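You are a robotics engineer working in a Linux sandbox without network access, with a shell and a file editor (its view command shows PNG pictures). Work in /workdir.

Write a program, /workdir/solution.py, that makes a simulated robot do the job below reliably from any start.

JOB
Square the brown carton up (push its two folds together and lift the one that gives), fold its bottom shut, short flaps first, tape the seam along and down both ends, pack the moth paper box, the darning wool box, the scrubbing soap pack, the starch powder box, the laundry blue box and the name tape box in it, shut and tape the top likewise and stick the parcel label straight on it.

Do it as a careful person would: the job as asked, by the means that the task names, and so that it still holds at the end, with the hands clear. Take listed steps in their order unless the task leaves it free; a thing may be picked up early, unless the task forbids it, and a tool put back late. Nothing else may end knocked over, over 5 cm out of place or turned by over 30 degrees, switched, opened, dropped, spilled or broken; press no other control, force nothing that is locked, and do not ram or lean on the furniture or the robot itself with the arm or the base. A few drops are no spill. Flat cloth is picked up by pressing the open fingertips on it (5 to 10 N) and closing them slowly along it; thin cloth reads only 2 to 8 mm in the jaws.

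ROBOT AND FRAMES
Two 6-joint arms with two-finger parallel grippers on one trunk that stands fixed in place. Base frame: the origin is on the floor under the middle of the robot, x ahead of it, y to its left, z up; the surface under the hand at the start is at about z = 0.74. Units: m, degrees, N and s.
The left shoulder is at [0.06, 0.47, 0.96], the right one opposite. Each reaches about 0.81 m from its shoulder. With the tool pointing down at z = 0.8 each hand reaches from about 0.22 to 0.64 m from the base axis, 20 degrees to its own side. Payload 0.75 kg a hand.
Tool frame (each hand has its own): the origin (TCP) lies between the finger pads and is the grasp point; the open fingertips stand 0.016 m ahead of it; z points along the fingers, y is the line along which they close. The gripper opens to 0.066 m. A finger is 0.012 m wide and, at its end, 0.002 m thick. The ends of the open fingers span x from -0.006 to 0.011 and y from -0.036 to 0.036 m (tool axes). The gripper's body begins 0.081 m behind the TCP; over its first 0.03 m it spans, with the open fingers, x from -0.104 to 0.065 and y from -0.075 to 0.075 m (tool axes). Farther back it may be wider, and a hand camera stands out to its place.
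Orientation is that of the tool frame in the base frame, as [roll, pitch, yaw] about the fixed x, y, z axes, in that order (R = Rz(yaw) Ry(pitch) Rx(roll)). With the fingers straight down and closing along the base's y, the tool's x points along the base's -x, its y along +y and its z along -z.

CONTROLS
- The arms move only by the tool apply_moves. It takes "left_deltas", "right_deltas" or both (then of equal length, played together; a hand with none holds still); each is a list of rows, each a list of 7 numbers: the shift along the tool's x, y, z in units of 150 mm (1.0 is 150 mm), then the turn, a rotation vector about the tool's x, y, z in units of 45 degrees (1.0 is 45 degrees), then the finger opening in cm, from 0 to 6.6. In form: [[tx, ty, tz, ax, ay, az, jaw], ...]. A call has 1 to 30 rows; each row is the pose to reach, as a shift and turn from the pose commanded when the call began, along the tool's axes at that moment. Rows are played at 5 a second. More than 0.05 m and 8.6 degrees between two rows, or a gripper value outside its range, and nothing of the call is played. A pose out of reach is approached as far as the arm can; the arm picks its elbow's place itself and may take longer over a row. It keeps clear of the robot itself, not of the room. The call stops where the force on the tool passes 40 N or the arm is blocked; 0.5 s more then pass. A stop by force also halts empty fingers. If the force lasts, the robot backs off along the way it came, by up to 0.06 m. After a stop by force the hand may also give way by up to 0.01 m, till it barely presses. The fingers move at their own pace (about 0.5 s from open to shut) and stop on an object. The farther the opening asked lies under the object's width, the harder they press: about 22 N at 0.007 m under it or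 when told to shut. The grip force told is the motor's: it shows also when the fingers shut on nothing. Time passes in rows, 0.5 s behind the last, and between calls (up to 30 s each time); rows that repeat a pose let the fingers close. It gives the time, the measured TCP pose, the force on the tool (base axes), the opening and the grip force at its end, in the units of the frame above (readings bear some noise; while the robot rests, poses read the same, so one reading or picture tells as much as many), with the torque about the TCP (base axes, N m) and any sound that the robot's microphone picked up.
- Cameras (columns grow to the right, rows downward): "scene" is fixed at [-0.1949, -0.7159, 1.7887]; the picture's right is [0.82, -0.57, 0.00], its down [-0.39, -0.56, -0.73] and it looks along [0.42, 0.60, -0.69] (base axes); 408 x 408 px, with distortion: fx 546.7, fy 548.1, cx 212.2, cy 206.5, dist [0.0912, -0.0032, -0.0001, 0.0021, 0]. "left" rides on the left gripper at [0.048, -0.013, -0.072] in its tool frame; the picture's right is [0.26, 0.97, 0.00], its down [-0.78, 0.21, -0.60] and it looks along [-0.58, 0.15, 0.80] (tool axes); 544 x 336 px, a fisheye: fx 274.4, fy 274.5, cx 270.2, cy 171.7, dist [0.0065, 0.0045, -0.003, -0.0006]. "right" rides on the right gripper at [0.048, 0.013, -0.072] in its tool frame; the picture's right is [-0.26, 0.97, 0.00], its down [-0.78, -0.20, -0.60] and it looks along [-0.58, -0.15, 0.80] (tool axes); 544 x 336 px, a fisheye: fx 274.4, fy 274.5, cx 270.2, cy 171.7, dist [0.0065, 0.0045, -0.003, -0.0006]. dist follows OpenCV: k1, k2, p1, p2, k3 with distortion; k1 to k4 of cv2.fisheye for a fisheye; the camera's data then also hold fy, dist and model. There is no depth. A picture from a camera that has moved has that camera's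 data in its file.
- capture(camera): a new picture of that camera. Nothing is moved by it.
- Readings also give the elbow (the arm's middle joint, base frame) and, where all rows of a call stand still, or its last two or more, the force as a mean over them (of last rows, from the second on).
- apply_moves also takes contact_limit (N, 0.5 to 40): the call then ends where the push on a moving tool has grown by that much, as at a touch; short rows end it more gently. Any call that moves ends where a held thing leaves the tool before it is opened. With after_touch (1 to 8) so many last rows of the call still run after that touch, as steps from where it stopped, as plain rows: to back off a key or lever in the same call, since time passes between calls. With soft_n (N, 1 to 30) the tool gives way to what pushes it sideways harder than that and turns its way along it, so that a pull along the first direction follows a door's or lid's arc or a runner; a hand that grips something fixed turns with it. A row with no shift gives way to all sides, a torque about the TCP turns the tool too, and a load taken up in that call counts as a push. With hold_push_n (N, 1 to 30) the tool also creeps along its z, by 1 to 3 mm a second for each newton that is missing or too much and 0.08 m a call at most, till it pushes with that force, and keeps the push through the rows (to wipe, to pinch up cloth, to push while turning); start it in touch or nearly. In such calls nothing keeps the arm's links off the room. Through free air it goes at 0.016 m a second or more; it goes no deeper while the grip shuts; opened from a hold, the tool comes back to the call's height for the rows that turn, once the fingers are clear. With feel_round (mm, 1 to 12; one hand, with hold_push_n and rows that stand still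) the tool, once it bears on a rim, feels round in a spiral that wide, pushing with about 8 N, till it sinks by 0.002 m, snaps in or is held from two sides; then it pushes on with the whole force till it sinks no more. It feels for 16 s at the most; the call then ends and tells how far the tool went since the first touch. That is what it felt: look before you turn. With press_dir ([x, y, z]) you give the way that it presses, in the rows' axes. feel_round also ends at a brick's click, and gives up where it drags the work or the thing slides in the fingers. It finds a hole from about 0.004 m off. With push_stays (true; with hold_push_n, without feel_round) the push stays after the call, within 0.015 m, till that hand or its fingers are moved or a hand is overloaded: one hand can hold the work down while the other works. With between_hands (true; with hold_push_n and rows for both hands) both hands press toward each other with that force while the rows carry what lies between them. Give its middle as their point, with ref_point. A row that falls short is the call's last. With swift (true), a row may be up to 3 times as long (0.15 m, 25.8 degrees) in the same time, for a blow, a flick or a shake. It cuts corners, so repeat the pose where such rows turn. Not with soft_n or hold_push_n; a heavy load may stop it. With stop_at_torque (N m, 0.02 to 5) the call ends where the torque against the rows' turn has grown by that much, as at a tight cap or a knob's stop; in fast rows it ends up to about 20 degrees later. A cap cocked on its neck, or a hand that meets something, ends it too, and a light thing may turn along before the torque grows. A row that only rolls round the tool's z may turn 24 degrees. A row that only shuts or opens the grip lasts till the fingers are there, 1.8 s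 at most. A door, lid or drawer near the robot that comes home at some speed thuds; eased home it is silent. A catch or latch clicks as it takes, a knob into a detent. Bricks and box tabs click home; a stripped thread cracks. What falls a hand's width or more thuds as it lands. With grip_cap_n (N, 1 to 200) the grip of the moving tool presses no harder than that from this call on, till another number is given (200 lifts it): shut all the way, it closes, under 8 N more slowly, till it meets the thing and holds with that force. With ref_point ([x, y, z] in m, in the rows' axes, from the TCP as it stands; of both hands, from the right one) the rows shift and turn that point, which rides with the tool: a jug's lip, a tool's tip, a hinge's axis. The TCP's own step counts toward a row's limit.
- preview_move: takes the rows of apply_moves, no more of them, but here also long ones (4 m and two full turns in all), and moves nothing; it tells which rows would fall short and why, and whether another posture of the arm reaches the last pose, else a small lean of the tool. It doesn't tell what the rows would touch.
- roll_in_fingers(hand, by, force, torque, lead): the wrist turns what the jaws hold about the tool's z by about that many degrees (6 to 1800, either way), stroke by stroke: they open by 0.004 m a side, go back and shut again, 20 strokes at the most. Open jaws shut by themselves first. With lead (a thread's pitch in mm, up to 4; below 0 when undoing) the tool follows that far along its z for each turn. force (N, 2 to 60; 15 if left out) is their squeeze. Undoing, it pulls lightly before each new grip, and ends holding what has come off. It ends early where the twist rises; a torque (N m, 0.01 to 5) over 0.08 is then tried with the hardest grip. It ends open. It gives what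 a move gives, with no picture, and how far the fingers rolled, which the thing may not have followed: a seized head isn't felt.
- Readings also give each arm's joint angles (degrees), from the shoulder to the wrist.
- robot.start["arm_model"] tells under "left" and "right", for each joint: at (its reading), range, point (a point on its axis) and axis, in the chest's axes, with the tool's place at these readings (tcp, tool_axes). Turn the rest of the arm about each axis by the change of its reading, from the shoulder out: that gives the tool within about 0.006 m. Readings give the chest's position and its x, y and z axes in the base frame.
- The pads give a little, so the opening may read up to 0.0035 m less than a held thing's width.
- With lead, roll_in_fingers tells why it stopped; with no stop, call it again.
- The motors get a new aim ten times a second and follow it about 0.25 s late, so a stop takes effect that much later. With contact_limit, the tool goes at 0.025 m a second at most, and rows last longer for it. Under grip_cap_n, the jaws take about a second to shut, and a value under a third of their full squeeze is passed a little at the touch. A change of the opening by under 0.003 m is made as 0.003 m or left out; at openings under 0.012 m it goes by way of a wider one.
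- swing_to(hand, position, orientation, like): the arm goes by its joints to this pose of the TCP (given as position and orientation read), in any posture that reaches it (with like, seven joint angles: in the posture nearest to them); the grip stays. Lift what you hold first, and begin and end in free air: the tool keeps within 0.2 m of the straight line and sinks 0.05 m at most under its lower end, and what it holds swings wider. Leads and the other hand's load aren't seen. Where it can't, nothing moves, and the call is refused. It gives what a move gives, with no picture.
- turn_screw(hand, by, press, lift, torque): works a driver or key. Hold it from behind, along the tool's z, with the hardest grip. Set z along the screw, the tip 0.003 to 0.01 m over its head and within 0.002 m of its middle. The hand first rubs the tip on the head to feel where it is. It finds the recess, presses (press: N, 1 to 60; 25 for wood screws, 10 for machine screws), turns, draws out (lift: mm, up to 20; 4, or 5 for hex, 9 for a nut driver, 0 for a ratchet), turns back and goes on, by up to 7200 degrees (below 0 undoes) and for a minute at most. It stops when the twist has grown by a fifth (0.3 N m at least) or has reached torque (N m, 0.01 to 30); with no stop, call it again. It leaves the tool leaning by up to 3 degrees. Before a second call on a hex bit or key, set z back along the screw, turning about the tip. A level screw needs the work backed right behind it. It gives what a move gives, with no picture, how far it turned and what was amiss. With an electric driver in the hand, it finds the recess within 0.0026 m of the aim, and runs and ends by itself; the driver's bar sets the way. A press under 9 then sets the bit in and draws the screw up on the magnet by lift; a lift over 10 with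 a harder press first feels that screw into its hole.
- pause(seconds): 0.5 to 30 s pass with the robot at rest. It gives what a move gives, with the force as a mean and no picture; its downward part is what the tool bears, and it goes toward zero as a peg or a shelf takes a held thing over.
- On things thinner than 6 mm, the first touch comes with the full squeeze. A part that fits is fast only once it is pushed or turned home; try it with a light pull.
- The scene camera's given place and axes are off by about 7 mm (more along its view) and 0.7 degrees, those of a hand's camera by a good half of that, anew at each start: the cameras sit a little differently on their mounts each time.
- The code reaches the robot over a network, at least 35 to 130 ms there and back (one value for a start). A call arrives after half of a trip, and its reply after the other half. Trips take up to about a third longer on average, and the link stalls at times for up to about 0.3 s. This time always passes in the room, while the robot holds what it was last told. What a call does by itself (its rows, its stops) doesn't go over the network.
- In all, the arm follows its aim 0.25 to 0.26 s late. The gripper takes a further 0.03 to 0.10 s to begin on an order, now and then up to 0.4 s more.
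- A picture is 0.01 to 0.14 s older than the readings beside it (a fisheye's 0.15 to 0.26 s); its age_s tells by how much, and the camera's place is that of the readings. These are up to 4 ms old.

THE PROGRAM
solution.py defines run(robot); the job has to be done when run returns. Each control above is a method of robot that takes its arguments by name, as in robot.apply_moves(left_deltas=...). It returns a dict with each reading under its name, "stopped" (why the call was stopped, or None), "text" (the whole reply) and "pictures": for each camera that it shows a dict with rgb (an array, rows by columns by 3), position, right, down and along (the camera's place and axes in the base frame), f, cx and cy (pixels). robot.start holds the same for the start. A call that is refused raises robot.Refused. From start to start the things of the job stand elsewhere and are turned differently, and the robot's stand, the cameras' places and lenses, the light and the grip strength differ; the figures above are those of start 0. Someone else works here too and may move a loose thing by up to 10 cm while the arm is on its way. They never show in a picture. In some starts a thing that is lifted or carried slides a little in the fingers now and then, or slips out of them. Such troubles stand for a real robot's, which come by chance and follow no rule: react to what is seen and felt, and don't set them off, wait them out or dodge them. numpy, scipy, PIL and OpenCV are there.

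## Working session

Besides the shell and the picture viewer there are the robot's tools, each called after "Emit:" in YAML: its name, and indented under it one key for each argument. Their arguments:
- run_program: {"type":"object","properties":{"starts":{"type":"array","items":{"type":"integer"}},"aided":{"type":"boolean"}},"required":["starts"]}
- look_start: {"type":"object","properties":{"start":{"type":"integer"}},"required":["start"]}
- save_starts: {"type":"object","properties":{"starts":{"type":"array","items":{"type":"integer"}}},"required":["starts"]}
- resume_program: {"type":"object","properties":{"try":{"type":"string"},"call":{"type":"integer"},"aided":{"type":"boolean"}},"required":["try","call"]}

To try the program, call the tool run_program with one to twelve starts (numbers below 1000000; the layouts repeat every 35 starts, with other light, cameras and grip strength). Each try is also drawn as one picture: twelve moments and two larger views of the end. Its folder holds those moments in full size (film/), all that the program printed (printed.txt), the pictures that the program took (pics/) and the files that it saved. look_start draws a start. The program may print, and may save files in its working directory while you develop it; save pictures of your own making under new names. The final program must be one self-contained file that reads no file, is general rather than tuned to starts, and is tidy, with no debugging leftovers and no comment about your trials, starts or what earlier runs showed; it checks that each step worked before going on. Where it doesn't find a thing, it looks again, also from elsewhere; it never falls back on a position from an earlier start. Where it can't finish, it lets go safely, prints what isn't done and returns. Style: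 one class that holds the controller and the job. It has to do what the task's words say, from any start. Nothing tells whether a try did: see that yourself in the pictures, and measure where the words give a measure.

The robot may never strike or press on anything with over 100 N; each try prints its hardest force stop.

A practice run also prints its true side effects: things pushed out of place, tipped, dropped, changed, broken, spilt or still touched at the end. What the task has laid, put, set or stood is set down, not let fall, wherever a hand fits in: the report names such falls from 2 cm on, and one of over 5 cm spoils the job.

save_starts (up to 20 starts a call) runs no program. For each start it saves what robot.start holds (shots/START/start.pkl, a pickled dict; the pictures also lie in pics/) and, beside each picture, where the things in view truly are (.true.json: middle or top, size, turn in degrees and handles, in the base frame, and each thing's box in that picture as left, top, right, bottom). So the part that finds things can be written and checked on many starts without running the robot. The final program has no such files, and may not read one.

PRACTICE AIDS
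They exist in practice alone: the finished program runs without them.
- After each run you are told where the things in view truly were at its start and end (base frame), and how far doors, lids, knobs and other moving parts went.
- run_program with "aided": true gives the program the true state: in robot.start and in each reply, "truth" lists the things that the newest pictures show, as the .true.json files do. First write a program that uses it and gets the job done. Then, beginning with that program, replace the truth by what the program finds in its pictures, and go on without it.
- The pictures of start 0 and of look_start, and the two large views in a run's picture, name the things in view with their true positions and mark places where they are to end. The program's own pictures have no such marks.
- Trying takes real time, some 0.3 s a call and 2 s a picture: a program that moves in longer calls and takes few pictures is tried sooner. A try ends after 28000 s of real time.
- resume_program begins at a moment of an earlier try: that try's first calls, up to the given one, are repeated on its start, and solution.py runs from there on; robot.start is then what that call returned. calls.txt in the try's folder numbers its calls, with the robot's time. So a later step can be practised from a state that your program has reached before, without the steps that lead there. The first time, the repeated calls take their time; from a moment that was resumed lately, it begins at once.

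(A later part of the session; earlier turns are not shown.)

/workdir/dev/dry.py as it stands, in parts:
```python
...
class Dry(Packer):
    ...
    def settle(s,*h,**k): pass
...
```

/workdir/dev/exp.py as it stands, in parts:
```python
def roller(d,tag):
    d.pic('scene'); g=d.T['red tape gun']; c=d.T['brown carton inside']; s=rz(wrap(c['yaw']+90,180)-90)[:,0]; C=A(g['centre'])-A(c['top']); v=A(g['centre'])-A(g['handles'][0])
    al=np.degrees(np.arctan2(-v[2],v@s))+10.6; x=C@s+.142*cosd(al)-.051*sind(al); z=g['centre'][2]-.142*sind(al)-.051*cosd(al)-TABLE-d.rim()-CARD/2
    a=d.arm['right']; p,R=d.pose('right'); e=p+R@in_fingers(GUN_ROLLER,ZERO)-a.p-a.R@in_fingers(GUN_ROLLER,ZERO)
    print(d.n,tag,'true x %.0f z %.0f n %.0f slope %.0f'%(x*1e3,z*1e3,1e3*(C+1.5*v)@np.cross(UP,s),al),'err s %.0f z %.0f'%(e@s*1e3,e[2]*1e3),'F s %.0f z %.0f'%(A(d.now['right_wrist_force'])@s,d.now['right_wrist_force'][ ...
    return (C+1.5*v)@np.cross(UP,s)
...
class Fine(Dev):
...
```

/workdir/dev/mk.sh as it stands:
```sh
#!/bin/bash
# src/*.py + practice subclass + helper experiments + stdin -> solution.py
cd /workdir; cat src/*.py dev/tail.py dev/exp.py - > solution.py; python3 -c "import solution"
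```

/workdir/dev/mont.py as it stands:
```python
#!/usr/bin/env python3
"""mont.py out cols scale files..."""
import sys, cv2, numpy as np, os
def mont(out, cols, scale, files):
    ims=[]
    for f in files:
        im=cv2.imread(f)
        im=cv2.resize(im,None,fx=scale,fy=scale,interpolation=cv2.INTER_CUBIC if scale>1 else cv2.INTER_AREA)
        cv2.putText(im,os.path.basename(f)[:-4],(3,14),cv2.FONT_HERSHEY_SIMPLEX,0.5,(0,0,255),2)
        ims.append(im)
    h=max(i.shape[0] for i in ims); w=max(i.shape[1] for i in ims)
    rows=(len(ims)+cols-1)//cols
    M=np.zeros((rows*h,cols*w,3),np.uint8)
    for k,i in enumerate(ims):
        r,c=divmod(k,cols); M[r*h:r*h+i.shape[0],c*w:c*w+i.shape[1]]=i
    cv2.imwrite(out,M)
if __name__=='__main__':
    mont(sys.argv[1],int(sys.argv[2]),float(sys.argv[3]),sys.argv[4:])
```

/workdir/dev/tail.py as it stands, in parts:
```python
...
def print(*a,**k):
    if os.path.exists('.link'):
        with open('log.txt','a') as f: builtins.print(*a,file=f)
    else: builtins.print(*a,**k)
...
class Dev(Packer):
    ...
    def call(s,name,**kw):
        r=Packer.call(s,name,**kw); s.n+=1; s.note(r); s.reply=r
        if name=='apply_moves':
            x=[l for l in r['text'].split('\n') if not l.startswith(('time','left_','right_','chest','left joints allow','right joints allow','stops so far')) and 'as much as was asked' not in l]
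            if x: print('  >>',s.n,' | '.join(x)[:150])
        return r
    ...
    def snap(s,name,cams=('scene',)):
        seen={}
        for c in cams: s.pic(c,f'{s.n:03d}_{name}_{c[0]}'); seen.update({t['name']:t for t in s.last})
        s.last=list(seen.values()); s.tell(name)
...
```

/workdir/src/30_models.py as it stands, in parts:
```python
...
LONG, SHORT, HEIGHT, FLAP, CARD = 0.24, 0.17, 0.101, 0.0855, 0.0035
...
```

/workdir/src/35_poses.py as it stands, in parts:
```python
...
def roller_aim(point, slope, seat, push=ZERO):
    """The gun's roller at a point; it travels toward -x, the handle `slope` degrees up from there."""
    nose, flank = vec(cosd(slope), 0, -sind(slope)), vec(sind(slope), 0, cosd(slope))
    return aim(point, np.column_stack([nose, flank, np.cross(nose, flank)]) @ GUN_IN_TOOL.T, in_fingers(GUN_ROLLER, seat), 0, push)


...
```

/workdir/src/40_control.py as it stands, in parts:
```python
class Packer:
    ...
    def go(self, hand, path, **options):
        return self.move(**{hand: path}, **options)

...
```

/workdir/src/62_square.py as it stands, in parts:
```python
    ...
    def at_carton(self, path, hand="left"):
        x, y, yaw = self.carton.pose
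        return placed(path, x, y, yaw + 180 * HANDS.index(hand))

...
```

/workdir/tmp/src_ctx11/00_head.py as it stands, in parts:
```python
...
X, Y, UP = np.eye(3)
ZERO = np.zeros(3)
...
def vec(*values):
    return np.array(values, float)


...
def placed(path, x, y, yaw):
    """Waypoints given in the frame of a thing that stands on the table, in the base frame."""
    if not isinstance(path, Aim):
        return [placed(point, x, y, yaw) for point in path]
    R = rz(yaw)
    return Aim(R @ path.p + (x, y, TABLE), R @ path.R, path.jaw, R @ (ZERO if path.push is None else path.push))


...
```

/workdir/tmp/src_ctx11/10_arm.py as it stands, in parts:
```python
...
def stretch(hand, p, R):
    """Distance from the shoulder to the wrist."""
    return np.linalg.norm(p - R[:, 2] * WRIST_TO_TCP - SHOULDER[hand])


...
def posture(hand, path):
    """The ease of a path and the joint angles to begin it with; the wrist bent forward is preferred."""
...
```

Emit:
resume_program:
  try: "103_start35"
  call: 237
  aided: true

```text
start 35: the program ran to its end; ended at 660 s after 64 calls; force stops 0; side effects: post carton back bottom is still touched; post carton front bottom is still touched; post gun is still touched; picture: runs/104_start35/film.png
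truly, at the start (base frame, m): brown carton middle [0.342, 0.287, 0.742], turned -58.0 degrees; moth paper box middle [0.563, 0.373, 0.752], turned 109.0 degrees; brown carton inside top [0.305, 0.263, 0.828], turned -58.0 degrees; darning wool box middle [0.456, 0.606, 0.755], turned -22.0 degrees; scrubbing soap pack middle [0.493, 0.503, 0.757], turned -178.0 degrees; starch powder box middle [0.67, 0.411, 0.759], turned 6.0 degrees; laundry blue box middle [0.284, 0.538, 0.755], turned 99.0 degrees; name tape box middle [0.627, 0.518, 0.753], turned -101.0 degrees; parcel label middle [0.344, -0.344, 0.815], turned -122.0 degrees; brown carton back bottom flap middle [0.353, 0.093, 0.752], turned to 0.0 degrees (shut 90.0, open 0.0); brown carton back wall middle [0.432, 0.142, 0.752], turned to 178.0 degrees (shut 90.0, open 0.0); brown carton front bottom flap middle [0.263, 0.237, 0.742], turned to 0.0 degrees (shut 90.0, open 0.0); brown carton left bottom flap middle [0.248, 0.269, 0.749], turned to 0.0 degrees (shut 90.0, open 0.0); brown carton left wall middle [0.324, 0.316, 0.749], turned to 2.0 degrees (shut 90.0, open 0.0); brown carton left top flap middle [0.4, 0.364, 0.749], turned to 0.0 degrees (shut 90.0, open 0.0); red tape gun middle [0.457, -0.161, 0.769], turned -10.0 degrees
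truly, at the end (base frame, m): brown carton middle [0.285, 0.006, 0.876], turned -83.0 degrees; moth paper box middle [0.563, 0.373, 0.752], turned 109.0 degrees; darning wool box middle [0.456, 0.606, 0.755], turned -22.0 degrees; scrubbing soap pack middle [0.559, 0.669, 0.757], turned 141.0 degrees; starch powder box middle [0.67, 0.411, 0.759], turned 6.0 degrees; laundry blue box middle [0.284, 0.538, 0.755], turned 99.0 degrees; name tape box middle [0.627, 0.518, 0.753], turned -101.0 degrees; parcel label middle [0.344, -0.344, 0.815], turned -122.0 degrees; brown carton left bottom flap middle [0.362, 0.096, 0.923], turned to 90.7 degrees (shut 90.0, open 0.0); brown carton left wall middle [0.356, 0.138, 0.876], turned to 90.4 degrees (shut 90.0, open 0.0); red tape gun middle [0.385, -0.053, 1.21], turned 99.0 degrees; brown carton back bottom flap middle [0.414, 0.023, 0.927], turned to 90.3 degrees (shut 90.0, open 0.0); brown carton front bottom flap middle [0.327, 0.011, 0.927], turned to 90.3 degrees (shut 90.0, open 0.0); brown carton back wall middle [0.457, 0.029, 0.876], turned to 89.6 degrees (shut 90.0, open 0.0); brown carton left top flap middle [0.356, 0.138, 0.786], turned to 0.0 degrees (shut 90.0, open 0.0); brown carton right bottom flap middle [0.38, -0.061, 0.923], turned to 90.8 degrees (shut 90.0, open 0.0)
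truly, parts that move: brown carton back bottom flap turns from 90 (shut) to 0 (open) degrees: 0 at the start, -54.1 to 90.3 on the way, 90.3 at the end; brown carton back wall turns from 90 (shut) to 0 (open) degrees: 178 at the start, 45 to 178 on the way, 89.6 at the end; brown carton front bottom flap turns from 90 (shut) to 0 (open) degrees: 0 at the start, -53.8 to 90.3 on the way, 90.3 at the end; brown carton left bottom flap turns from 90 (shut) to 0 (open) degrees: 0 at the start, -0.1 to 147.9 on the way, 90.7 at the end; brown carton left wall turns from 90 (shut) to 0 (open) degrees: 2 at the start, 2 to 135 on the way, 90.4 at the end; brown carton left top flap turns from 90 (shut) to 0 (open) degrees: 0 at the start, 0 to 0 on the way, 0 at the end; brown carton front top flap turns from 90 (shut) to 0 (open) degrees: 0 at the start, 0 to 2.4 on the way, 2.2 at the end; brown carton back top flap turns from 90 (shut) to 0 (open) degrees: 0 at the start, -1.5 to 0.8 on the way, 0.3 at the end
```

```bash
cd /workdir; cat runs/104_start35/log.txt | cut -c1-170
```

```text
  see 240 tape gun ok [0.597 -0.320] -57 err [3 -3] -0 
  seat 253 [-1.072 0.001 0.006]
261 before true x 153 z -30 n 8 slope 105 err s -1 z 3 F s -0 z -5 w 21.8 [] [0.372 0.017] gy 99.0 gt 90
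CHECKPOINT ready call 261
263  true x 140 z -31 n 6 slope 105 err s 1 z 2 F s 3 z -6 w 21.8 [] [0.372 0.017] gy 100.0 gt 89
265  true x 134 z -33 n 10 slope 104 err s 9 z -0 F s 5 z -5 w 21.8 [] [0.372 0.017] gy 99.0 gt 90
267  true x 135 z -38 n 12 slope 101 err s 16 z -1 F s 5 z -5 w 22.1 [] [0.372 0.017] gy 99.0 gt 90
269  true x 134 z -43 n 15 slope 97 err s 19 z -2 F s 7 z -5 w 22.8 [] [0.372 0.017] gy 99.0 gt 90
  >> 270 heard: rip
271  true x 136 z -39 n 9 slope 95 err s 14 z -3 F s 4 z -6 w 24.0 ['rip'] [0.372 0.017] gy 103.0 gt 90
273  true x 134 z -23 n 11 slope 95 err s 14 z -3 F s 3 z -7 w 24.0 [] [0.372 0.017] gy 103.0 gt 90
  >> 274 heard: rip
275  true x 133 z -13 n 11 slope 95 err s 14 z -3 F s 4 z -7 w 24.0 ['rip'] [0.372 0.017] gy 102.0 gt 90
277  true x 134 z -7 n 9 slope 99 err s 1 z 2 F s -2 z -3 w 22.8 [] [0.372 0.017] gy 92.0 gt 91
279  true x 138 z 1 n 15 slope 103 err s 1 z 1 F s 2 z -6 w 21.8 [] [0.372 0.017] gy 89.0 gt 92
281  true x 139 z 16 n 14 slope 100 err s 3 z 2 F s 2 z -6 w 21.8 [] [0.372 0.017] gy 87.0 gt 92
283  true x 132 z 23 n 15 slope 97 err s 2 z 2 F s 3 z -6 w 21.8 [] [0.372 0.017] gy 82.0 gt 92
285  true x 119 z 25 n 16 slope 95 err s 2 z 3 F s 3 z -6 w 21.8 [] [0.372 0.017] gy 76.0 gt 92
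287  true x 112 z 16 n 14 slope 94 err s 3 z 7 F s -0 z -2 w 21.8 [] [0.372 0.017] gy 67.0 gt 92
  >> 288 heard: rip
289  true x 101 z 11 n 12 slope 96 err s 2 z 8 F s 4 z 3 w 21.8 ['rip'] [0.372 0.017] gy 88.0 gt 91
  >> 290 heard: rip
291  true x 78 z 11 n 11 slope 96 err s 2 z 8 F s 4 z 2 w 21.8 ['rip'] [0.372 0.017] gy 91.0 gt 91
  >> 292 heard: rip
293  true x 54 z 12 n 11 slope 96 err s 2 z 8 F s 3 z 2 w 21.6 ['rip'] [0.372 0.017] gy 91.0 gt 91
  >> 294 heard: rip
295  true x 30 z 11 n 13 slope 96 err s 2 z 8 F s 4 z 2 w 21.8 ['rip'] [0.372 0.017] gy 93.0 gt 90
  >> 296 heard: rip
297  true x 2 z 12 n 12 slope 98 err s 1 z 8 F s 4 z 2 w 21.8 ['rip'] [0.372 0.017] gy 95.0 gt 90
  >> 298 heard: rip
299  true x -30 z 12 n 7 slope 100 err s -3 z 8 F s 5 z 2 w 21.8 ['rip'] [0.372 0.017] gy 100.0 gt 89
  >> 300 heard: snap
   T end C[0.285 0.006 0.876] yaw-83.0 tilt90 G[0.385 -0.053 1.210] yaw99.0 tilt90 h[[0.389, -0.07, 1.304]] babo=90 bawa=90 frbo=90 lebo=91 lewa=90 ribo=91
```

```bash
cd /workdir; cat src/10_arm.py | sed -n 1,163p
```

```text
# ---------------------------------------------------------------- arm model

SIDE = {"left": -1, "right": 1}
SHOULDER = {hand: vec(0.06, -0.47 * side, 0.96) for hand, side in SIDE.items()}
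UPPER_ARM, FOREARM, WRIST_TO_TCP, ELBOW_OFFSET = 0.3059, 0.3, 0.2, 11.31
REACH = 0.601
JOINT_MIN, JOINT_MAX = vec(-175, -104, 2, -175, -105, -175), vec(175, 70, 178, 175, 126, 175)
JOINT_STIFFNESS = vec(86, 290, 300, 45, 93, 20)
JOINT_FRICTION, FRICTION_PER_SAG = vec(0.28, 0.21, 0.57, 0.19, 0.2, 0.41), vec(0, 0.45, 0, 1, 0, 0)
SLACK = vec(1.5, 1.8, 1.45, 0.4, 0.2, 0.5)  # share of the friction that a small reversal has to overcome


def links(hand, q):
    """TCP, tool axes, elbow, wrist and the six joint axes."""
    side = SIDE[hand]
    waist = rz(side * q[0])
    elbow = SHOULDER[hand] + waist @ ry(q[1] + ELBOW_OFFSET)[:, 2] * UPPER_ARM
    forearm = waist @ ry(q[1] + q[2])
    wrist = elbow + forearm[:, 2] * FOREARM
    rolled = forearm @ rz(side * q[3])
    R = rolled @ ry(q[4]) @ rz(side * q[5])
    hinges = np.array([side * UP, waist[:, 1], waist[:, 1], side * forearm[:, 2], rolled[:, 1], side * R[:, 2]])
    return wrist + R[:, 2] * WRIST_TO_TCP, R, elbow, wrist, hinges


def forward(hand, q):
    return links(hand, q)[:2]


def stretch(hand, p, R):
    """Distance from the shoulder to the wrist."""
    return np.linalg.norm(p - R[:, 2] * WRIST_TO_TCP - SHOULDER[hand])


def postures(hand, p, R):
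    """Both wrist postures for a pose; a pose out of reach is drawn in."""
    side = SIDE[hand]
    w = p - R[:, 2] * WRIST_TO_TCP - SHOULDER[hand]
    d = np.clip(np.linalg.norm(w), 0.06, REACH)
    waist, dip = heading(w), np.degrees(np.arctan2(np.hypot(w[0], w[1]), w[2]))
    upper = np.degrees(np.arccos((UPPER_ARM ** 2 + d * d - FOREARM ** 2) / (2 * UPPER_ARM * d)))
    lower = np.degrees(np.arccos((FOREARM ** 2 + d * d - UPPER_ARM ** 2) / (2 * FOREARM * d)))
    shoulder = dip - upper - ELBOW_OFFSET
    M = (rz(waist) @ ry(dip + lower)).T @ R
    bend = np.degrees(np.arccos(np.clip(M[2, 2], -1, 1)))
    roll, twist = heading(M[:, 2]), np.degrees(np.arctan2(M[2, 1], -M[2, 0]))
    return [vec(side * waist, shoulder, dip + lower - shoulder, side * wrap(roll + flip), sign * bend,
                side * wrap(twist + flip)) for sign, flip in ((1, 0), (-1, 180))]


def nearest(hand, q, p, R):
    """The joint angles for a pose that follow on from q."""
    return min((q + wrap(other - q) for other in postures(hand, p, R)), key=lambda other: np.abs(other - q).sum())


def margin(q):
    return min((q - JOINT_MIN).min(), (JOINT_MAX - q).min())


def ease(hand, start, path):
    """How well the arm follows a path from these joint angles: 1 is with ease, below 0 it cannot."""
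    q, least = start, 1.0
    for a, b in zip([path[0], *path], path):
        spin = rotvec(a.R.T @ b.R)
        count = 1 + int(max(np.linalg.norm(b.p - a.p) / 0.04, np.linalg.norm(spin) / 12))
        for t in np.arange(1, count + 1) / count:
            p, R = a.p + t * (b.p - a.p), a.R @ from_rotvec(t * spin)
            q = nearest(hand, q, p, R)
            least = min(least, margin(q) / 10, (abs(q[4]) - 6) / 10, (REACH - 0.002 - stretch(hand, p, R)) / 0.02)
    return least


def posture(hand, path):
    """The ease of a path and the joint angles to begin it with; the wrist bent forward is preferred."""
    options = []
    for q in postures(hand, path[0].p, path[0].R):
        options.append((ease(hand, q, path), q))
        if options[-1][0] > 0.8:
            break
    return max(options, key=lambda option: option[0] + 0.1 * (option[1][4] > 0))


def yielding(hand, q, force, offset=(0, 0, 0)):
    """How far the joints give, in degrees, to a force on the tool's point `offset`."""
    p, R, elbow, wrist, hinges = links(hand, q)
    levers = p + R @ np.asarray(offset, float) - np.array([SHOULDER[hand]] * 2 + [elbow] + [wrist] * 3)
    return np.degrees(np.cross(hinges, levers) @ force / JOINT_STIFFNESS)


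def sag(hand, q):
    """How far the joints give, in degrees, to the arm's own weight."""
    _, R, elbow, wrist, hinges = links(hand, q)
    shoulder, z = SHOULDER[hand], R[:, 2]
    levers = np.array([UP, 0.86 * (elbow - shoulder) + 2.06 * (wrist - shoulder) + 0.25 * z,
                       1.74 * (wrist - elbow), 0.5 * z, 0.37 * z, UP])
    return np.einsum("ij,ij->i", hinges, np.cross(levers, -UP))


# Points of the hand in its tool frame: the tip of the shut fingers, one finger's outside, and the rest.
TIP, TIP_EDGE = vec(0.0025, 0, 0.016), vec(-0.003, 0, 0.016)
FINGER = np.array([(x, y, z) for xs, y, z in (((-0.003, 0.008), 0.002, 0.016), ((-0.013, 0.015), 0.015, -0.015),
                                              ((-0.022, 0.025), 0.024, -0.04)) for x in xs])
PALM = np.array([(x, y, z) for x in (-0.034, 0.019) for y in (-0.075, 0, 0.075) for z in (-0.072, -0.105)]
                + [(x, y, z) for x, zs in ((-0.104, (-0.087, -0.13)), (0.065, (-0.065, -0.1)))
                   for y in (-0.025, 0.025) for z in zs]
                + [(x, y, z) for x in (-0.03, 0.03) for y in (-0.035, 0.035) for z in (-0.16, -0.23)])
NOTHING = np.zeros((0, 3))
READY = vec(0, -25, 110)
ASIDE = vec(0, -30, 115, 0, 85, 0)
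JOINT_SWEEP = vec(1, 1, 1, 0.5, 0.5, 0.25)


def body(hand, q, jaw, held=NOTHING):
    """Points on the underside of the forearm (the first six), on the hand and on what it holds."""
    p, R, elbow, wrist, _ = links(hand, q)
    finger = FINGER + (0, jaw / 200, 0)
    return np.vstack([elbow + np.arange(6)[:, None] * (wrist - elbow) / 5 - 0.035 * UP,
                      p + np.vstack([finger, finger * (1, -1, 1), PALM, held]) @ R.T])


def clearances(hand, points, blocks):
    """How far an arm's points stay from its own shoulder and from each block."""
    return np.array([np.linalg.norm(points[6:] - SHOULDER[hand], axis=1).min() - 0.11,
                     *(block.distances(points).min() for block in blocks)])


def merit(hand, path, blocks):
    """How well an arm follows a path among blocks: 1 is with ease, below 0 it cannot."""
    if max(stretch(hand, point.p, point.R) for point in path) > REACH:
        return -1
    least, q = posture(hand, path)
    for point in path if least > 0 else []:
        q = nearest(hand, q, point.p, point.R)
        least = min(least, clearances(hand, body(hand, q, point.jaw or 0), blocks).min() / 0.008)
    return least


def sweep(change):
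    """A measure of how far a change of the joints moves the hand."""
    return np.abs(change * JOINT_SWEEP).max(axis=-1)


class Block(namedtuple("Block", "centre yaw size top")):
    """An upright block that stands for a thing or for a place."""

    @property
    def pose(self):
        return self.centre[0], self.centre[1], self.yaw

    def distances(self, points):
        cos, sin = cosd(self.yaw), sind(self.yaw)
        flat = np.abs((points[:, :2] - self.centre[:2]) @ ((cos, -sin), (sin, cos))) - np.divide(self.size, 2)
        outside = np.column_stack([flat, points[:, 2] - self.top])
        return np.linalg.norm(np.maximum(outside, 0), axis=1) + np.minimum(outside.max(axis=1), 0)

    def footprint(self):
        along, across = np.meshgrid(*(np.linspace(-size / 2, size / 2, 2 + int(size / 0.025)) for size in self.size))
        return np.column_stack([along.ravel(), across.ravel(), 0 * along.ravel()]) @ rz(self.yaw).T + (*self.centre[:2], 0)

    def gap(self, other):
        return other.distances(self.footprint()).min()
```

```bash
cd /workdir; cat > tmp/t1.py <<'E'
exec(''.join(open(f'/workdir/src/{n}').read() for n in ('00_head.py','10_arm.py','20_camera.py','30_models.py','35_poses.py')))
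for rim in (.1865,.103):
  for bx,by in ((.38,.015),(.40,.03)):
    print('rim',rim,bx,by)
    for x,z,slopes in ((.135,-.032,(105,120,135,150,165)),(.115,-.0,(105,120,135,150,165)),(.107,.008,(75,85,95)),(-.022,.008,(75,85,90,98))):
        o=[]
        for s in slopes:
            a=placed(roller_aim(vec(x,0,rim+z),s,ZERO),bx,by,-86); e,q=posture('right',[a])
            o.append('%d: st %.3f q %s'%(s,stretch('right',a.p,a.R),np.round(q[3:]).astype(int)))
        print('  ',x,z,' | '.join(o))
E
python3 tmp/t1.py
```

```text
rim 0.1865 0.38 0.015
   0.135 -0.032 105: st 0.381 q [ -41   41 -105] | 120: st 0.317 q [ -26   18 -112] | 135: st 0.258 q [106  12 120] | 150: st 0.216 q [132  40  96] | 165: st 0.202 q [136  69  89]
   0.115 -0.0 105: st 0.413 q [ -38   47 -108] | 120: st 0.347 q [ -27   25 -110] | 135: st 0.283 q [ 64   8 166] | 150: st 0.231 q [130  31 104] | 165: st 0.204 q [140  61  94]
   0.107 0.008 75: st 0.548 q [ -49   85 -125] | 85: st 0.508 q [ -45   74 -117] | 95: st 0.467 q [ -42   62 -112]
   -0.022 0.008 75: st 0.649 q [ -51   97 -130] | 85: st 0.605 q [ -46   92 -126] | 90: st 0.581 q [ -44   83 -117] | 98: st 0.542 q [ -42   70 -108]
rim 0.1865 0.4 0.03
   0.135 -0.032 105: st 0.400 q [ -40   40 -106] | 120: st 0.336 q [ -27   17 -111] | 135: st 0.279 q [111  11 116] | 150: st 0.237 q [135  39  95] | 165: st 0.224 q [139  67  90]
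   0.115 -0.0 105: st 0.431 q [ -37   46 -109] | 120: st 0.365 q [ -26   25 -111] | 135: st 0.303 q [ 66   7 163] | 150: st 0.252 q [133  30 101] | 165: st 0.226 q [142  59  94]
   0.107 0.008 75: st 0.566 q [ -48   86 -128] | 85: st 0.526 q [ -44   74 -120] | 95: st 0.485 q [ -41   62 -114]
   -0.022 0.008 75: st 0.667 q [ -50   95 -131] | 85: st 0.623 q [ -45   90 -126] | 90: st 0.599 q [ -43   87 -123] | 98: st 0.560 q [ -41   71 -111]
rim 0.103 0.38 0.015
   0.135 -0.032 105: st 0.333 q [-59  30 -82] | 120: st 0.270 q [-110    8  -27] | 135: st 0.222 q [155  28  70] | 150: st 0.204 q [145  58  75] | 165: st 0.224 q [140  84  75]
   0.115 -0.0 105: st 0.362 q [-51  35 -90] | 120: st 0.296 q [-66  12 -69] | 135: st 0.240 q [157  18  71] | 150: st 0.207 q [148  50  80] | 165: st 0.212 q [145  79  80]
   0.107 0.008 75: st 0.506 q [ -51   74 -112] | 85: st 0.463 q [ -50   63 -105] | 95: st 0.417 q [-49  51 -98]
   -0.022 0.008 75: st 0.615 q [ -50   93 -125] | 85: st 0.567 q [ -47   78 -111] | 90: st 0.541 q [ -47   70 -104] | 98: st 0.500 q [-48  59 -95]
rim 0.103 0.4 0.03
   0.135 -0.032 105: st 0.354 q [-58  29 -84] | 120: st 0.293 q [-108    8  -29] | 135: st 0.246 q [157  26  69] | 150: st 0.226 q [148  56  76] | 165: st 0.243 q [143  81  78]
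   0.115 -0.0 105: st 0.383 q [-50  35 -92] | 120: st 0.317 q [-65  12 -70] | 135: st 0.263 q [159  18  70] | 150: st 0.231 q [150  47  80] | 165: st 0.234 q [147  75  82]
   0.107 0.008 75: st 0.526 q [ -51   75 -115] | 85: st 0.482 q [ -49   63 -107] | 95: st 0.437 q [ -48   50 -100]
   -0.022 0.008 75: st 0.634 q [ -50   91 -125] | 85: st 0.586 q [ -46   80 -116] | 90: st 0.561 q [ -46   72 -108] | 98: st 0.520 q [-46  59 -99]
```

```bash
cd /workdir; cat >> dev/exp.py <<'E'
def tapepass(s,tag,seat,across=.001,depth=.042,ws=105,F=7,ts=(95,95,98),step=.006,wstep=.005,mid=False):
    def at(x, z, slope=ws, push=ZERO):
        return s.at_carton(roller_aim(vec(x, across, s.rim() + CARD / 2 + z), slope, seat, push))
    print('==',tag); s.quiet=True
    s.go("right", [at(.18,.05),at(0.155, -0.032)]); s.settle("right"); roller(s,'before')
    s.go("right", [at(0.135 - depth, -0.032), at(0.135 - depth, 0.002)], step=wstep); roller(s,'wall')
    p=[at(0.135, 0.002), at(0.135, 0.028, 100), at(0.107, 0.028, 95), at(0.107, 0.016, ts[0]),*(at(x, 0.008, slope, -F * UP) for x, slope in zip((.107,.045,-.022),ts))]
    if mid: s.go("right", p[:-1], step=step); roller(s,'mid'); p=p[-1:]
    s.go("right", p, step=step); roller(s,'top')
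    s.go("right", at(-0.02, 0.12, 110), step=0.02); s.go("right", at(0.18, 0.12, 110)); print('   lift',s.heard); s.heard=[]
E
sed -i "s/            if x: print('  >>',s.n/            if x and not (s.quiet and all('heard' in l for l in x)): print('  >>',s.n/; s/^    film=0/    film=0; quiet=False/" dev/tail.py
dev/mk.sh <<'E'
def trial(robot):
    s=Fine(robot,'104_start35/ready'); s.n=261; s.arm['right'].put_back=s.put_gun
    seat=vec(-1.8,.002,.007)
    tapepass(s,'prod',seat)
    s.snap('a',('right',))
    tapepass(s,'prod mid',seat,mid=True)
    tapepass(s,'F12',seat,F=12,depth=.052,mid=True)
    tapepass(s,'F4',seat,F=4,depth=.032,mid=True)
    tapepass(s,'across -8',seat,across=-.008,mid=True)
    tapepass(s,'across +8',seat,across=.009,mid=True)
    tapepass(s,'across -16',seat,across=-.016,F=12,depth=.052,mid=True)
    tapepass(s,'across +16',seat,across=.017,F=12,depth=.052,mid=True)
E
```

```text
(no output)
```

Emit:
resume_program:
  try: "104_start35"
  call: 261
  aided: true

```text
start 35: the program ran to its end; ended at 819 s after 96 calls; force stops 0; side effects: post carton back bottom is still touched; post carton front bottom is still touched; post gun is still touched; picture: runs/105_start35/film.png
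truly, at the start (base frame, m): brown carton middle [0.342, 0.287, 0.742], turned -58.0 degrees; moth paper box middle [0.563, 0.373, 0.752], turned 109.0 degrees; brown carton inside top [0.305, 0.263, 0.828], turned -58.0 degrees; darning wool box middle [0.456, 0.606, 0.755], turned -22.0 degrees; scrubbing soap pack middle [0.493, 0.503, 0.757], turned -178.0 degrees; starch powder box middle [0.67, 0.411, 0.759], turned 6.0 degrees; laundry blue box middle [0.284, 0.538, 0.755], turned 99.0 degrees; name tape box middle [0.627, 0.518, 0.753], turned -101.0 degrees; parcel label middle [0.344, -0.344, 0.815], turned -122.0 degrees; brown carton back bottom flap middle [0.353, 0.093, 0.752], turned to 0.0 degrees (shut 90.0, open 0.0); brown carton back wall middle [0.432, 0.142, 0.752], turned to 178.0 degrees (shut 90.0, open 0.0); brown carton front bottom flap middle [0.263, 0.237, 0.742], turned to 0.0 degrees (shut 90.0, open 0.0); brown carton left bottom flap middle [0.248, 0.269, 0.749], turned to 0.0 degrees (shut 90.0, open 0.0); brown carton left wall middle [0.324, 0.316, 0.749], turned to 2.0 degrees (shut 90.0, open 0.0); brown carton left top flap middle [0.4, 0.364, 0.749], turned to 0.0 degrees (shut 90.0, open 0.0); red tape gun middle [0.457, -0.161, 0.769], turned -10.0 degrees
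truly, at the end (base frame, m): brown carton middle [0.287, 0.007, 0.876], turned -82.0 degrees; moth paper box middle [0.563, 0.373, 0.752], turned 109.0 degrees; darning wool box middle [0.456, 0.606, 0.755], turned -22.0 degrees; scrubbing soap pack middle [0.559, 0.669, 0.757], turned 141.0 degrees; starch powder box middle [0.67, 0.411, 0.759], turned 6.0 degrees; laundry blue box middle [0.284, 0.538, 0.755], turned 99.0 degrees; name tape box middle [0.627, 0.518, 0.753], turned -101.0 degrees; parcel label middle [0.344, -0.344, 0.815], turned -122.0 degrees; brown carton left bottom flap middle [0.362, 0.098, 0.921], turned to 92.5 degrees (shut 90.0, open 0.0); brown carton left wall middle [0.356, 0.14, 0.876], turned to 90.4 degrees (shut 90.0, open 0.0); brown carton back bottom flap middle [0.416, 0.026, 0.927], turned to 90.4 degrees (shut 90.0, open 0.0); brown carton front bottom flap middle [0.33, 0.013, 0.927], turned to 90.4 degrees (shut 90.0, open 0.0); brown carton back wall middle [0.459, 0.032, 0.876], turned to 89.6 degrees (shut 90.0, open 0.0); brown carton left top flap middle [0.356, 0.14, 0.786], turned to 0.0 degrees (shut 90.0, open 0.0); brown carton right bottom flap middle [0.383, -0.059, 0.921], turned to 93.0 degrees (shut 90.0, open 0.0); red tape gun middle [0.419, -0.221, 1.082], turned 88.0 degrees
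truly, parts that move: brown carton back bottom flap turns from 90 (shut) to 0 (open) degrees: 0 at the start, 0 to 90.4 on the way, 90.4 at the end; brown carton back wall turns from 90 (shut) to 0 (open) degrees: 178 at the start, 89.5 to 178 on the way, 89.6 at the end; brown carton front bottom flap turns from 90 (shut) to 0 (open) degrees: 0 at the start, 0 to 90.4 on the way, 90.4 at the end; brown carton left bottom flap turns from 90 (shut) to 0 (open) degrees: 0 at the start, 0 to 92.5 on the way, 92.5 at the end; brown carton left wall turns from 90 (shut) to 0 (open) degrees: 2 at the start, 2 to 90.5 on the way, 90.4 at the end; brown carton left top flap turns from 90 (shut) to 0 (open) degrees: 0 at the start, 0 to 0 on the way, 0 at the end; brown carton right bottom flap turns from 90 (shut) to 0 (open) degrees: 89.8 at the start, 89.8 to 93 on the way, 93 at the end; brown carton right wall turns from 90 (shut) to 0 (open) degrees: 90.4 at the start, 90.4 to 90.4 on the way, 90.4 at the end
```

```bash
cd /workdir; cat runs/105_start35/log.txt | cut -c1-190
```

```text
== prod
264 before true x 153 z -32 n 9 slope 105 err s -0 z 0 F s 0 z -1 w 21.8 [] [0.372 0.017] gy 100.0 gt 89
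266 wall true x 134 z -15 n 13 slope 95 err s 14 z -6 F s 3 z -8 w 24.0 ['rip, rip'] [0.372 0.017] gy 99.0 gt 90
269 top true x -34 z 12 n 8 slope 101 err s -5 z 6 F s 4 z 3 w 21.8 ['snap, rip'] [0.372 0.017] gy 98.0 gt 90
   lift ['snap']
   T a C[0.285 0.006 0.876] yaw-83.0 tilt90 G[0.413 -0.252 1.161] yaw98.0 tilt90 h[[0.416, -0.269, 1.254]] babo=90 bawa=90 frbo=90 lebo=92 lewa=90 ribo=92
== prod mid
276 before true x 149 z -33 n 10 slope 106 err s -2 z 2 F s -1 z -6 w 21.8 [] [0.372 0.017] gy 98.0 gt 90
278 wall true x 134 z -17 n 13 slope 95 err s 14 z -4 F s 3 z -6 w 24.0 ['rip'] [0.372 0.017] gy 100.0 gt 90
281 mid true x 41 z 12 n 13 slope 97 err s 1 z 10 F s 3 z 4 w 21.8 [] [0.372 0.017] gy 94.0 gt 90
283 top true x -34 z 12 n 10 slope 101 err s -4 z 9 F s 5 z 3 w 21.8 ['snap, rip'] [0.372 0.017] gy 99.0 gt 90
   lift ['snap']
== F12
288 before true x 150 z -38 n 11 slope 106 err s -1 z -1 F s 1 z -3 w 21.8 [] [0.372 0.017] gy 97.0 gt 90
290 wall true x 135 z -25 n 15 slope 93 err s 15 z -7 F s 4 z -7 w 25.0 ['rip'] [0.372 0.017] gy 120.0 gt 89
293 mid true x 10 z 12 n 16 slope 105 err s -2 z 3 F s 5 z 4 w 24.0 ['snap'] [0.372 0.017] gy 93.0 gt 90
295 top true x -56 z 13 n 11 slope 108 err s 0 z 2 F s 7 z 5 w 24.0 [] [0.372 0.017] gy 97.0 gt 89
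   lift []
== F4
300 before true x 149 z -41 n 28 slope 106 err s 0 z 0 F s -2 z -4 w 21.8 [] [0.372 0.017] gy 80.0 gt 95
302 wall true x 135 z -24 n 33 slope 97 err s 12 z -5 F s 3 z -8 w 23.3 [] [0.372 0.017] gy 59.0 gt 95
305 mid true x 39 z 12 n 41 slope 97 err s 2 z 18 F s 5 z 6 w 21.8 [] [0.372 0.017] gy 52.0 gt 97
307 top true x -33 z 12 n 34 slope 101 err s -3 z 17 F s 4 z 4 w 21.8 [] [0.372 0.017] gy 69.0 gt 95
   lift []
== across -8
312 before true x 147 z -44 n 17 slope 106 err s -0 z 0 F s -3 z -4 w 21.8 [] [0.372 0.017] gy 80.0 gt 95
314 wall true x 134 z -31 n 19 slope 95 err s 15 z -8 F s 4 z -6 w 24.0 [] [0.372 0.017] gy 59.0 gt 94
317 mid true x 12 z 12 n 6 slope 104 err s 0 z 8 F s 4 z 4 w 24.0 ['rip', 'rip'] [0.372 0.017] gy 91.0 gt 90
319 top true x -62 z 13 n 4 slope 109 err s -3 z 5 F s 4 z 4 w 24.2 ['rip, rip'] [0.372 0.017] gy 94.0 gt 90
   lift ['rip, snap']
== across +8
325 before true x 147 z -53 n 37 slope 105 err s -2 z 1 F s 2 z -6 w 21.8 [] [0.372 0.017] gy 76.0 gt 95
327 wall true x 135 z -36 n 39 slope 95 err s 15 z -4 F s 3 z -7 w 24.0 [] [0.372 0.017] gy 51.0 gt 95
330 mid true x 134 z -35 n 41 slope 78 err s 36 z -14 F s 10 z -7 w 25.9 [] [0.372 0.017] gy -78.0 gt 89
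332 top true x 136 z -32 n 49 slope 69 err s 56 z -13 F s 16 z -4 w 39.1 [] [0.372 0.017] gy -87.0 gt 84
   lift ['rip, snap']
== across -16
337 before true x 137 z -76 n 8 slope 106 err s -0 z -0 F s 1 z -2 w 21.6 [] [0.372 0.017] gy 78.0 gt 96
339 wall true x 132 z -66 n 6 slope 93 err s 15 z -7 F s 3 z -7 w 24.0 [] [0.372 0.017] gy 46.0 gt 93
342 mid true x 136 z -67 n -2 slope 77 err s 31 z -22 F s 11 z -6 w 25.2 [] [0.372 0.017] gy -86.0 gt 88
344 top true x 148 z -61 n -1 slope 64 err s 42 z -24 F s 13 z -4 w 37.7 [] [0.372 0.017] gy -91.0 gt 83
   lift []
== across +16
348 before true x 143 z -101 n 29 slope 103 err s -1 z 0 F s 0 z -2 w 19.9 [] [0.372 0.017] gy 83.0 gt 94
350 wall true x 132 z -86 n 35 slope 92 err s 13 z -6 F s 3 z -7 w 23.5 [] [0.372 0.017] gy 35.0 gt 94
353 mid true x 134 z -92 n 31 slope 78 err s 25 z -23 F s 10 z -5 w 24.0 [] [0.372 0.017] gy -74.0 gt 91
355 top true x 158 z -84 n 33 slope 62 err s 28 z -25 F s 12 z -5 w 30.0 [] [0.372 0.017] gy -81.0 gt 89
   lift []
```

```bash
cd /workdir; cat dev/off.py | head -60; cat src/20_camera.py
```

```text
"""offline access to the program's pieces"""
import glob,json,pickle,sys
exec(''.join(open(f).read() for f in sorted(glob.glob('/workdir/src/*.py'))+['/workdir/dev/tail.py','/workdir/dev/exp.py']))
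def start(n): return pickle.load(open(f'/workdir/shots/{n}/start.pkl','rb'))
def things(n):
    T={}
    for c in ('scene','left','right'):
        for t in json.load(open(f'/workdir/shots/{n}/pics/000_{c}.true.json'))['things']: T[t['name']]=t
    return T
def tile(ims,cols,path='/workdir/tmp/m.png'):
    h=max(i.shape[0] for i in ims); w=max(i.shape[1] for i in ims); out=np.zeros((h*-(-len(ims)//cols),w*cols,3),np.uint8)
    for k,i in enumerate(ims): out[k//cols*h:k//cols*h+i.shape[0],k%cols*w:k%cols*w+i.shape[1]]=i
    cv2.imwrite(path,out[:,:,::-1])
def loadviews(run,count=None,lo=0,hi=99999):
    out=[]
    for f in [f for f in sorted(glob.glob(f"/workdir/runs/{run}/v????[lr].pkl")) if lo<=int(f[-9:-5])<=hi][:count]:
        d=pickle.load(open(f,'rb')); rgb=cv2.imread(f[:-4]+'.png')[:,:,::-1].copy(); v=place(view_of(d['hand'],d['q'],d['pic']|{'rgb':rgb}),d['fault']); v.rgb=rgb; v.d=d; v.n=int(f[-9:-5]); v.truth={t['name']:t for t in d['truth']}; out.append(v)
    return out
def draw(v,solids,colour=None,label=''):
    im=v.rgb.copy(); yy,xx=np.indices(im.shape[:2])
    if colour:
        for p in project(v,v.origin+patches(v,colour).border@v.axes.T).round().astype(int): im[min(p[1],335),min(p[0],543)]=(255,0,255)
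    if len(solids):
        m=(beyond(v,solids,rays(v,np.stack([xx,yy],-1)))<0).reshape(im.shape[:2]); im[m&~shrunk(m,3)]=(0,255,255)
    cv2.putText(im,f'{v.n} {label}',(5,330),0,0.5,(255,255,0),1); return im

def topview(V,res=0.003,z=TABLE):
    X,Y=np.meshgrid(np.arange(0.98,0.1,-res),np.arange(0.85,-0.85,-res),indexing='ij'); P=np.stack([X,Y,np.full_like(X,z)],-1); st=[]
    for v in V:
        px=project(v,P).astype(np.float32); im=cv2.remap(v.rgb,px[...,0],px[...,1],cv2.INTER_LINEAR).astype(np.float32); im[~shows(v,'table',P)[1]]=np.nan; st.append(im)
    import warnings; warnings.simplefilter('ignore'); return np.nan_to_num(np.nanmedian(st,0)).astype(np.uint8)


# ---------------------------------------------------------------- hand cameras

# How far an arm may truly be from its readings: six joints (degrees), its camera's place (mm) and axes (degrees).
FAULT_SPREAD = vec(2, 0.7, 1, 4, 2.5, 3, 3, 3, 3, 0.3, 0.3, 0.3)
GRID = np.s_[2::4, 2::4]


def grown(mask, size):
    return cv2.dilate(mask.astype(np.uint8), np.ones((size, size), np.uint8)) > 0


def shrunk(mask, size):
    return ~grown(~mask, size)


def opened(mask, size):
    """The mask without its thin parts."""
    return mask & grown(shrunk(mask, size + 1), size + 3)


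def hulls(mask):
    """The mask with each of its patches filled out to its convex hull."""
    filled = np.zeros(mask.shape, np.uint8)
    for contour in cv2.findContours(mask.astype(np.uint8), cv2.RETR_EXTERNAL, cv2.CHAIN_APPROX_SIMPLE)[0]:
        hull = cv2.convexHull(contour)
        cv2.fillPoly(filled, [hull if cv2.contourArea(hull) < 3 * cv2.contourArea(contour) else contour], 1)
    return filled > 0


def colours(rgb):
    """Masks of the things' colours, and of the dark grey of the robot, which may hide them."""
    h, s, v = cv2.split(cv2.cvtColor(cv2.GaussianBlur(rgb.astype(np.float32) / 255, (3, 3), 0.7), cv2.COLOR_RGB2HSV))

    def tone(first, last, saturation, value=0.2):
        return ((h - first) % 360 < (last - first) % 360) & (s > saturation) & (v > value)

    green, white, red = tone(80, 180, 0.09), (s < 0.16) & (v > 0.62), tone(350, 14, 0.45)
    vivid = green & (s > (np.median(s[green]) if green.any() else 0.2) + 0.11)
    printed = {"green": vivid, "purple": tone(245, 300, 0.2), "blue": tone(195, 240, 0.3), "red": red,
               "yellow": tone(42, 80, 0.65) | tone(47, 80, 0.52) | tone(56, 80, 0.38), "pink": tone(315, 2, 0.17, 0.3) & ~red}
    _, panels, stats, _ = cv2.connectedComponentsWithStats(np.uint8((white | (s < 0.3) & (v > 0.7)) & ~green), connectivity=4)
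    masks = {"table": green & ~vivid, "white": white & ~green, "saturation": s, "gun": hulls(red),
             "grey": grown(shrunk((v < 0.56) & ((s < 0.27) | (s * v < 0.09)) & ~green | (v < 0.15), 5), 5)}
    dark = (v < 0.2) & ~tone(80, 180, 0.09, 0.13)
    for name, mask in printed.items():
        core = shrunk(mask, 3)
        touching = np.bincount(panels[grown(core, 7)], minlength=len(stats))
        own = touching > 1.2 * np.sqrt(stats[:, cv2.CC_STAT_AREA])
        masks[name] = hulls(mask | (panels > 0) & own[panels] | dark & grown(core, 11))
    masks["carton"] = opened((tone(24, 60, 0.24, 0.22) | tone(40, 64, 0.16, 0.92)) & ~masks["yellow"], 4)
    masks["printed"] = np.any([masks[name] for name in printed], axis=0) | white & grown(hulls(masks["carton"]), 15)
    masks["grey"] |= grown(shrunk(tone(20, 75, 0.2, 0) & (v <= 0.24), 3), 3)
    return masks


def view_of(hand, q, picture):
    """A picture with its camera's place in the tool frame; q are the joint angles as they read."""
    p, R = forward(hand, q)
    camera = Rotation.from_matrix(np.column_stack([picture[key] for key in ("right", "down", "along")])).as_matrix()
    view = SimpleNamespace(hand=hand, q=q, eye=R.T @ (picture["position"] - p), mount=R.T @ camera, patches={},
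                           lens=np.array([[picture["f"], 0, picture["cx"]], [0, picture["fy"], picture["cy"]], [0, 0, 1]]),
                           dist=np.asarray(picture["dist"], float), masks=colours(picture["rgb"]))
    rows, columns = np.indices(picture["rgb"].shape[:2])
    view.rays = rays(view, np.stack([columns[GRID], rows[GRID]], axis=-1))
    return view


def place(view, fault):
    """Set the true place and axes of the view's camera."""
    p, R = forward(view.hand, view.q + fault[:6])
    view.origin, view.axes = p + R @ (view.eye + fault[6:9] / 1000), R @ from_rotvec(fault[9:]) @ view.mount
    return view


def rays(view, pixels):
    """Directions of pixels in the camera's axes."""
    flat = cv2.fisheye.undistortPoints(np.asarray(pixels, float).reshape(-1, 1, 2), view.lens, view.dist)[:, 0]
    directions = np.column_stack([flat, np.ones(len(flat))])
    return directions / np.linalg.norm(directions, axis=1, keepdims=True)


def project(view, points):
    """Pixels of points given in the base frame."""
    x, y, z = np.moveaxis((np.asarray(points) - view.origin) @ view.axes, -1, 0)
    radius = np.hypot(x, y) + 1e-12
    angle = np.minimum(np.arctan2(radius, z), 1.5)
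    scale = angle * np.polyval([*view.dist[::-1], 1], angle ** 2) / radius
    return np.stack([x * scale, y * scale], axis=-1) * np.diag(view.lens)[:2] + view.lens[:2, 2]


def shows(view, colour, points):
    """How much of a colour the points show, and which of them can be seen at all."""
    column, row = np.moveaxis(np.rint(project(view, points)).astype(int), -1, 0)
    height, width = view.masks[colour].shape
    inside = (column >= 0) & (column < width) & (row >= 0) & (row < height)
    column, row = column * inside, row * inside
    return inside * view.masks[colour][row, column], inside & ~view.masks["grey"][row, column]


def patches(view, colour):
    """A colour's patches: their areas and middles, the grid cells they fill and the rays along their borders.

    Borders are left out where the robot or the picture's edge cuts a patch off."""
    if colour not in view.patches:
        mask = shrunk(grown(view.masks[colour], 3), 3).astype(np.uint8)
        cut = np.pad(grown(view.masks["grey"] & (colour != "white"), 7)[3:-3, 3:-3], 3, constant_values=True)
        found, filled = SimpleNamespace(middles=[], border=NOTHING), np.zeros_like(mask)
        hollow = colour == "carton"
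        for contour in cv2.findContours(mask, cv2.RETR_LIST if hollow else cv2.RETR_EXTERNAL, cv2.CHAIN_APPROX_NONE)[0]:
            area, contour = cv2.contourArea(contour), contour[:, 0]
            if area > (600 if hollow else 50):
                along = np.roll(contour, -2, axis=0) - np.roll(contour, 2, axis=0)
                outward = along[:, ::-1] * (-1, 1) / (np.linalg.norm(along, axis=1, keepdims=True) + 1e-9)
                border = rays(view, contour + 0.45 * outward)
                found.middles.append((area, unit(border.mean(axis=0))))
                found.border = np.vstack([found.border, border[~cut[contour[:, 1], contour[:, 0]]][::2]])
                cv2.drawContours(filled, [contour], 0, 1, cv2.FILLED)
        found.cells = (filled & (mask | ~view.masks["table"]) if hollow else filled)[GRID].ravel() > 0
        view.patches[colour] = found
    return view.patches[colour]


def beyond(view, solids, directions):
    """How many pixels the rays pass outside the silhouette of some convex solids; negative inside."""
    distances = []
    for corners in solids:
        corners = (corners - view.origin) @ view.axes
        middle = unit(corners.mean(axis=0))
        flat = corners[:, :2] - np.outer(corners @ middle, middle[:2])
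        hull = corners[cv2.convexHull(np.float32(flat / np.maximum(corners @ middle, 1e-3)[:, None]), returnPoints=False)[:, 0]]
        planes = np.cross(hull, np.roll(hull, -1, axis=0))
        planes /= np.linalg.norm(planes, axis=1, keepdims=True) * -np.sign(planes.sum(axis=0) @ middle) + 1e-15
        distances.append((directions @ planes.T).max(axis=1))
    return np.min(distances, axis=0) * view.lens[0, 0]


def adjust(residuals, start, spread, scales):
    """Robust least squares on pixel residuals, held near `start` by the given spreads."""
    x = np.array(start, float)
    for scale in scales:
        now = residuals(x)
        slopes = np.column_stack([(residuals(x + step) - now) / 0.01 for step in np.diag(0.01 * spread)])
        weighted = slopes.T * (0.1 / scale ** 2 / (1 + (now / (2 * scale)) ** 2) ** 2)
        x -= spread * np.linalg.solve(weighted @ slopes + np.eye(len(x)), weighted @ now + (x - start) / spread)
    return x


def agreement(views, colour, solids):
    """From 0 to 1: how well a colour fills the silhouette of the solids, and no more."""
    inside, around = [], []
    for view in views:
        cells, distances = patches(view, colour).cells, beyond(view, solids, view.rays)
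        hidden = (view.masks["grey"] & (colour != "white") | view.masks["printed"] & (colour == "carton"))[GRID].ravel()
        inside.append(cells[(distances < -1.5) & ~hidden])
        around.append(cells[(distances > 1.5) & (distances < 7) & ~hidden])
    inside, around = np.concatenate(inside), np.concatenate(around)
    return inside.sum() / (len(inside) + 1) * (~around).sum() / (len(around) + 1)


def fit(views, colour, shape, starts, spread, enough=0.9):
    """The best agreement and the values for which `shape` gives it, tried from several starts."""
    best = -1, None
    for x in starts:
        for gate, scales in ((45, (24, 16, 12, 8)), (20, (8, 4, 4)), (7, (2, 2, 1, 1))):
            solids, borders = shape(x), [patches(view, colour).border for view in views]
            borders = [border[np.abs(beyond(view, solids, border)) < gate] for view, border in zip(views, borders)]

            def residuals(values):
                moved = shape(values)
                return np.concatenate([beyond(view, moved, border) for view, border in zip(views, borders)])

            x = adjust(residuals, x, spread, scales)
        best = max(best, (agreement(views, colour, shape(x)), x), key=lambda pair: pair[0])
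        if best[0] > enough:
            break
    return best


def spots(views, colour, height, count=3):
    """Where on the table the largest patches of a colour lie, taken at some height above it."""
    found = []
    for view in views:
        for area, middle in patches(view, colour).middles:
            ray = view.axes @ middle
            reach = (TABLE + height - view.origin[2]) / min(ray[2], -1e-3)
            x, y, _ = view.origin + reach * ray
            if 0.2 < x < 0.8 and abs(y) < 0.85:
                found.append((area * min(reach, 0.5) ** 2, x, y))
    return [(x, y) for _, x, y in sorted(found, reverse=True)[:count]]


MAP = np.stack(np.meshgrid(np.arange(0.1, 0.95, 0.005), np.arange(-0.9, 0.9, 0.005), [TABLE], indexing="ij"), -1)[:, :, 0]


def chart(views, colour):
    """For each cell of the table's plane, the share of the views that see a colour there."""
    hits, seen = np.sum([shows(view, colour, MAP) for view in views], axis=0)
    return hits / np.maximum(seen, 1)


def on_map(mask, points):
    """What a mask over the map holds at these points."""
    cells = np.rint((points[:, :2] - MAP[0, 0, :2]) / 0.005).astype(int)
    inside = ((cells >= 0) & (cells < mask.shape)).all(axis=1)
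    return inside * mask[tuple(cells.T * inside)]


def under(block, margin=0.0):
    """The cells of the map that a block covers."""
    return block.distances(MAP.reshape(-1, 3)).reshape(MAP.shape[:2]) < margin


def largest(mask):
    """The points of the map in its largest connected patch."""
    _, labels, stats, _ = cv2.connectedComponentsWithStats(mask.astype(np.uint8))
    return MAP[labels == 1 + stats[1:, cv2.CC_STAT_AREA].argmax()] if mask.any() else NOTHING
```

```bash
cd /workdir; ls runs/105_start35/*.png; python3 dev/mont.py tmp/m.png 1 1.6 runs/105_start35/*_a_r.png
```

```text
runs/105_start35/271_a_r.png
runs/105_start35/film.png
```

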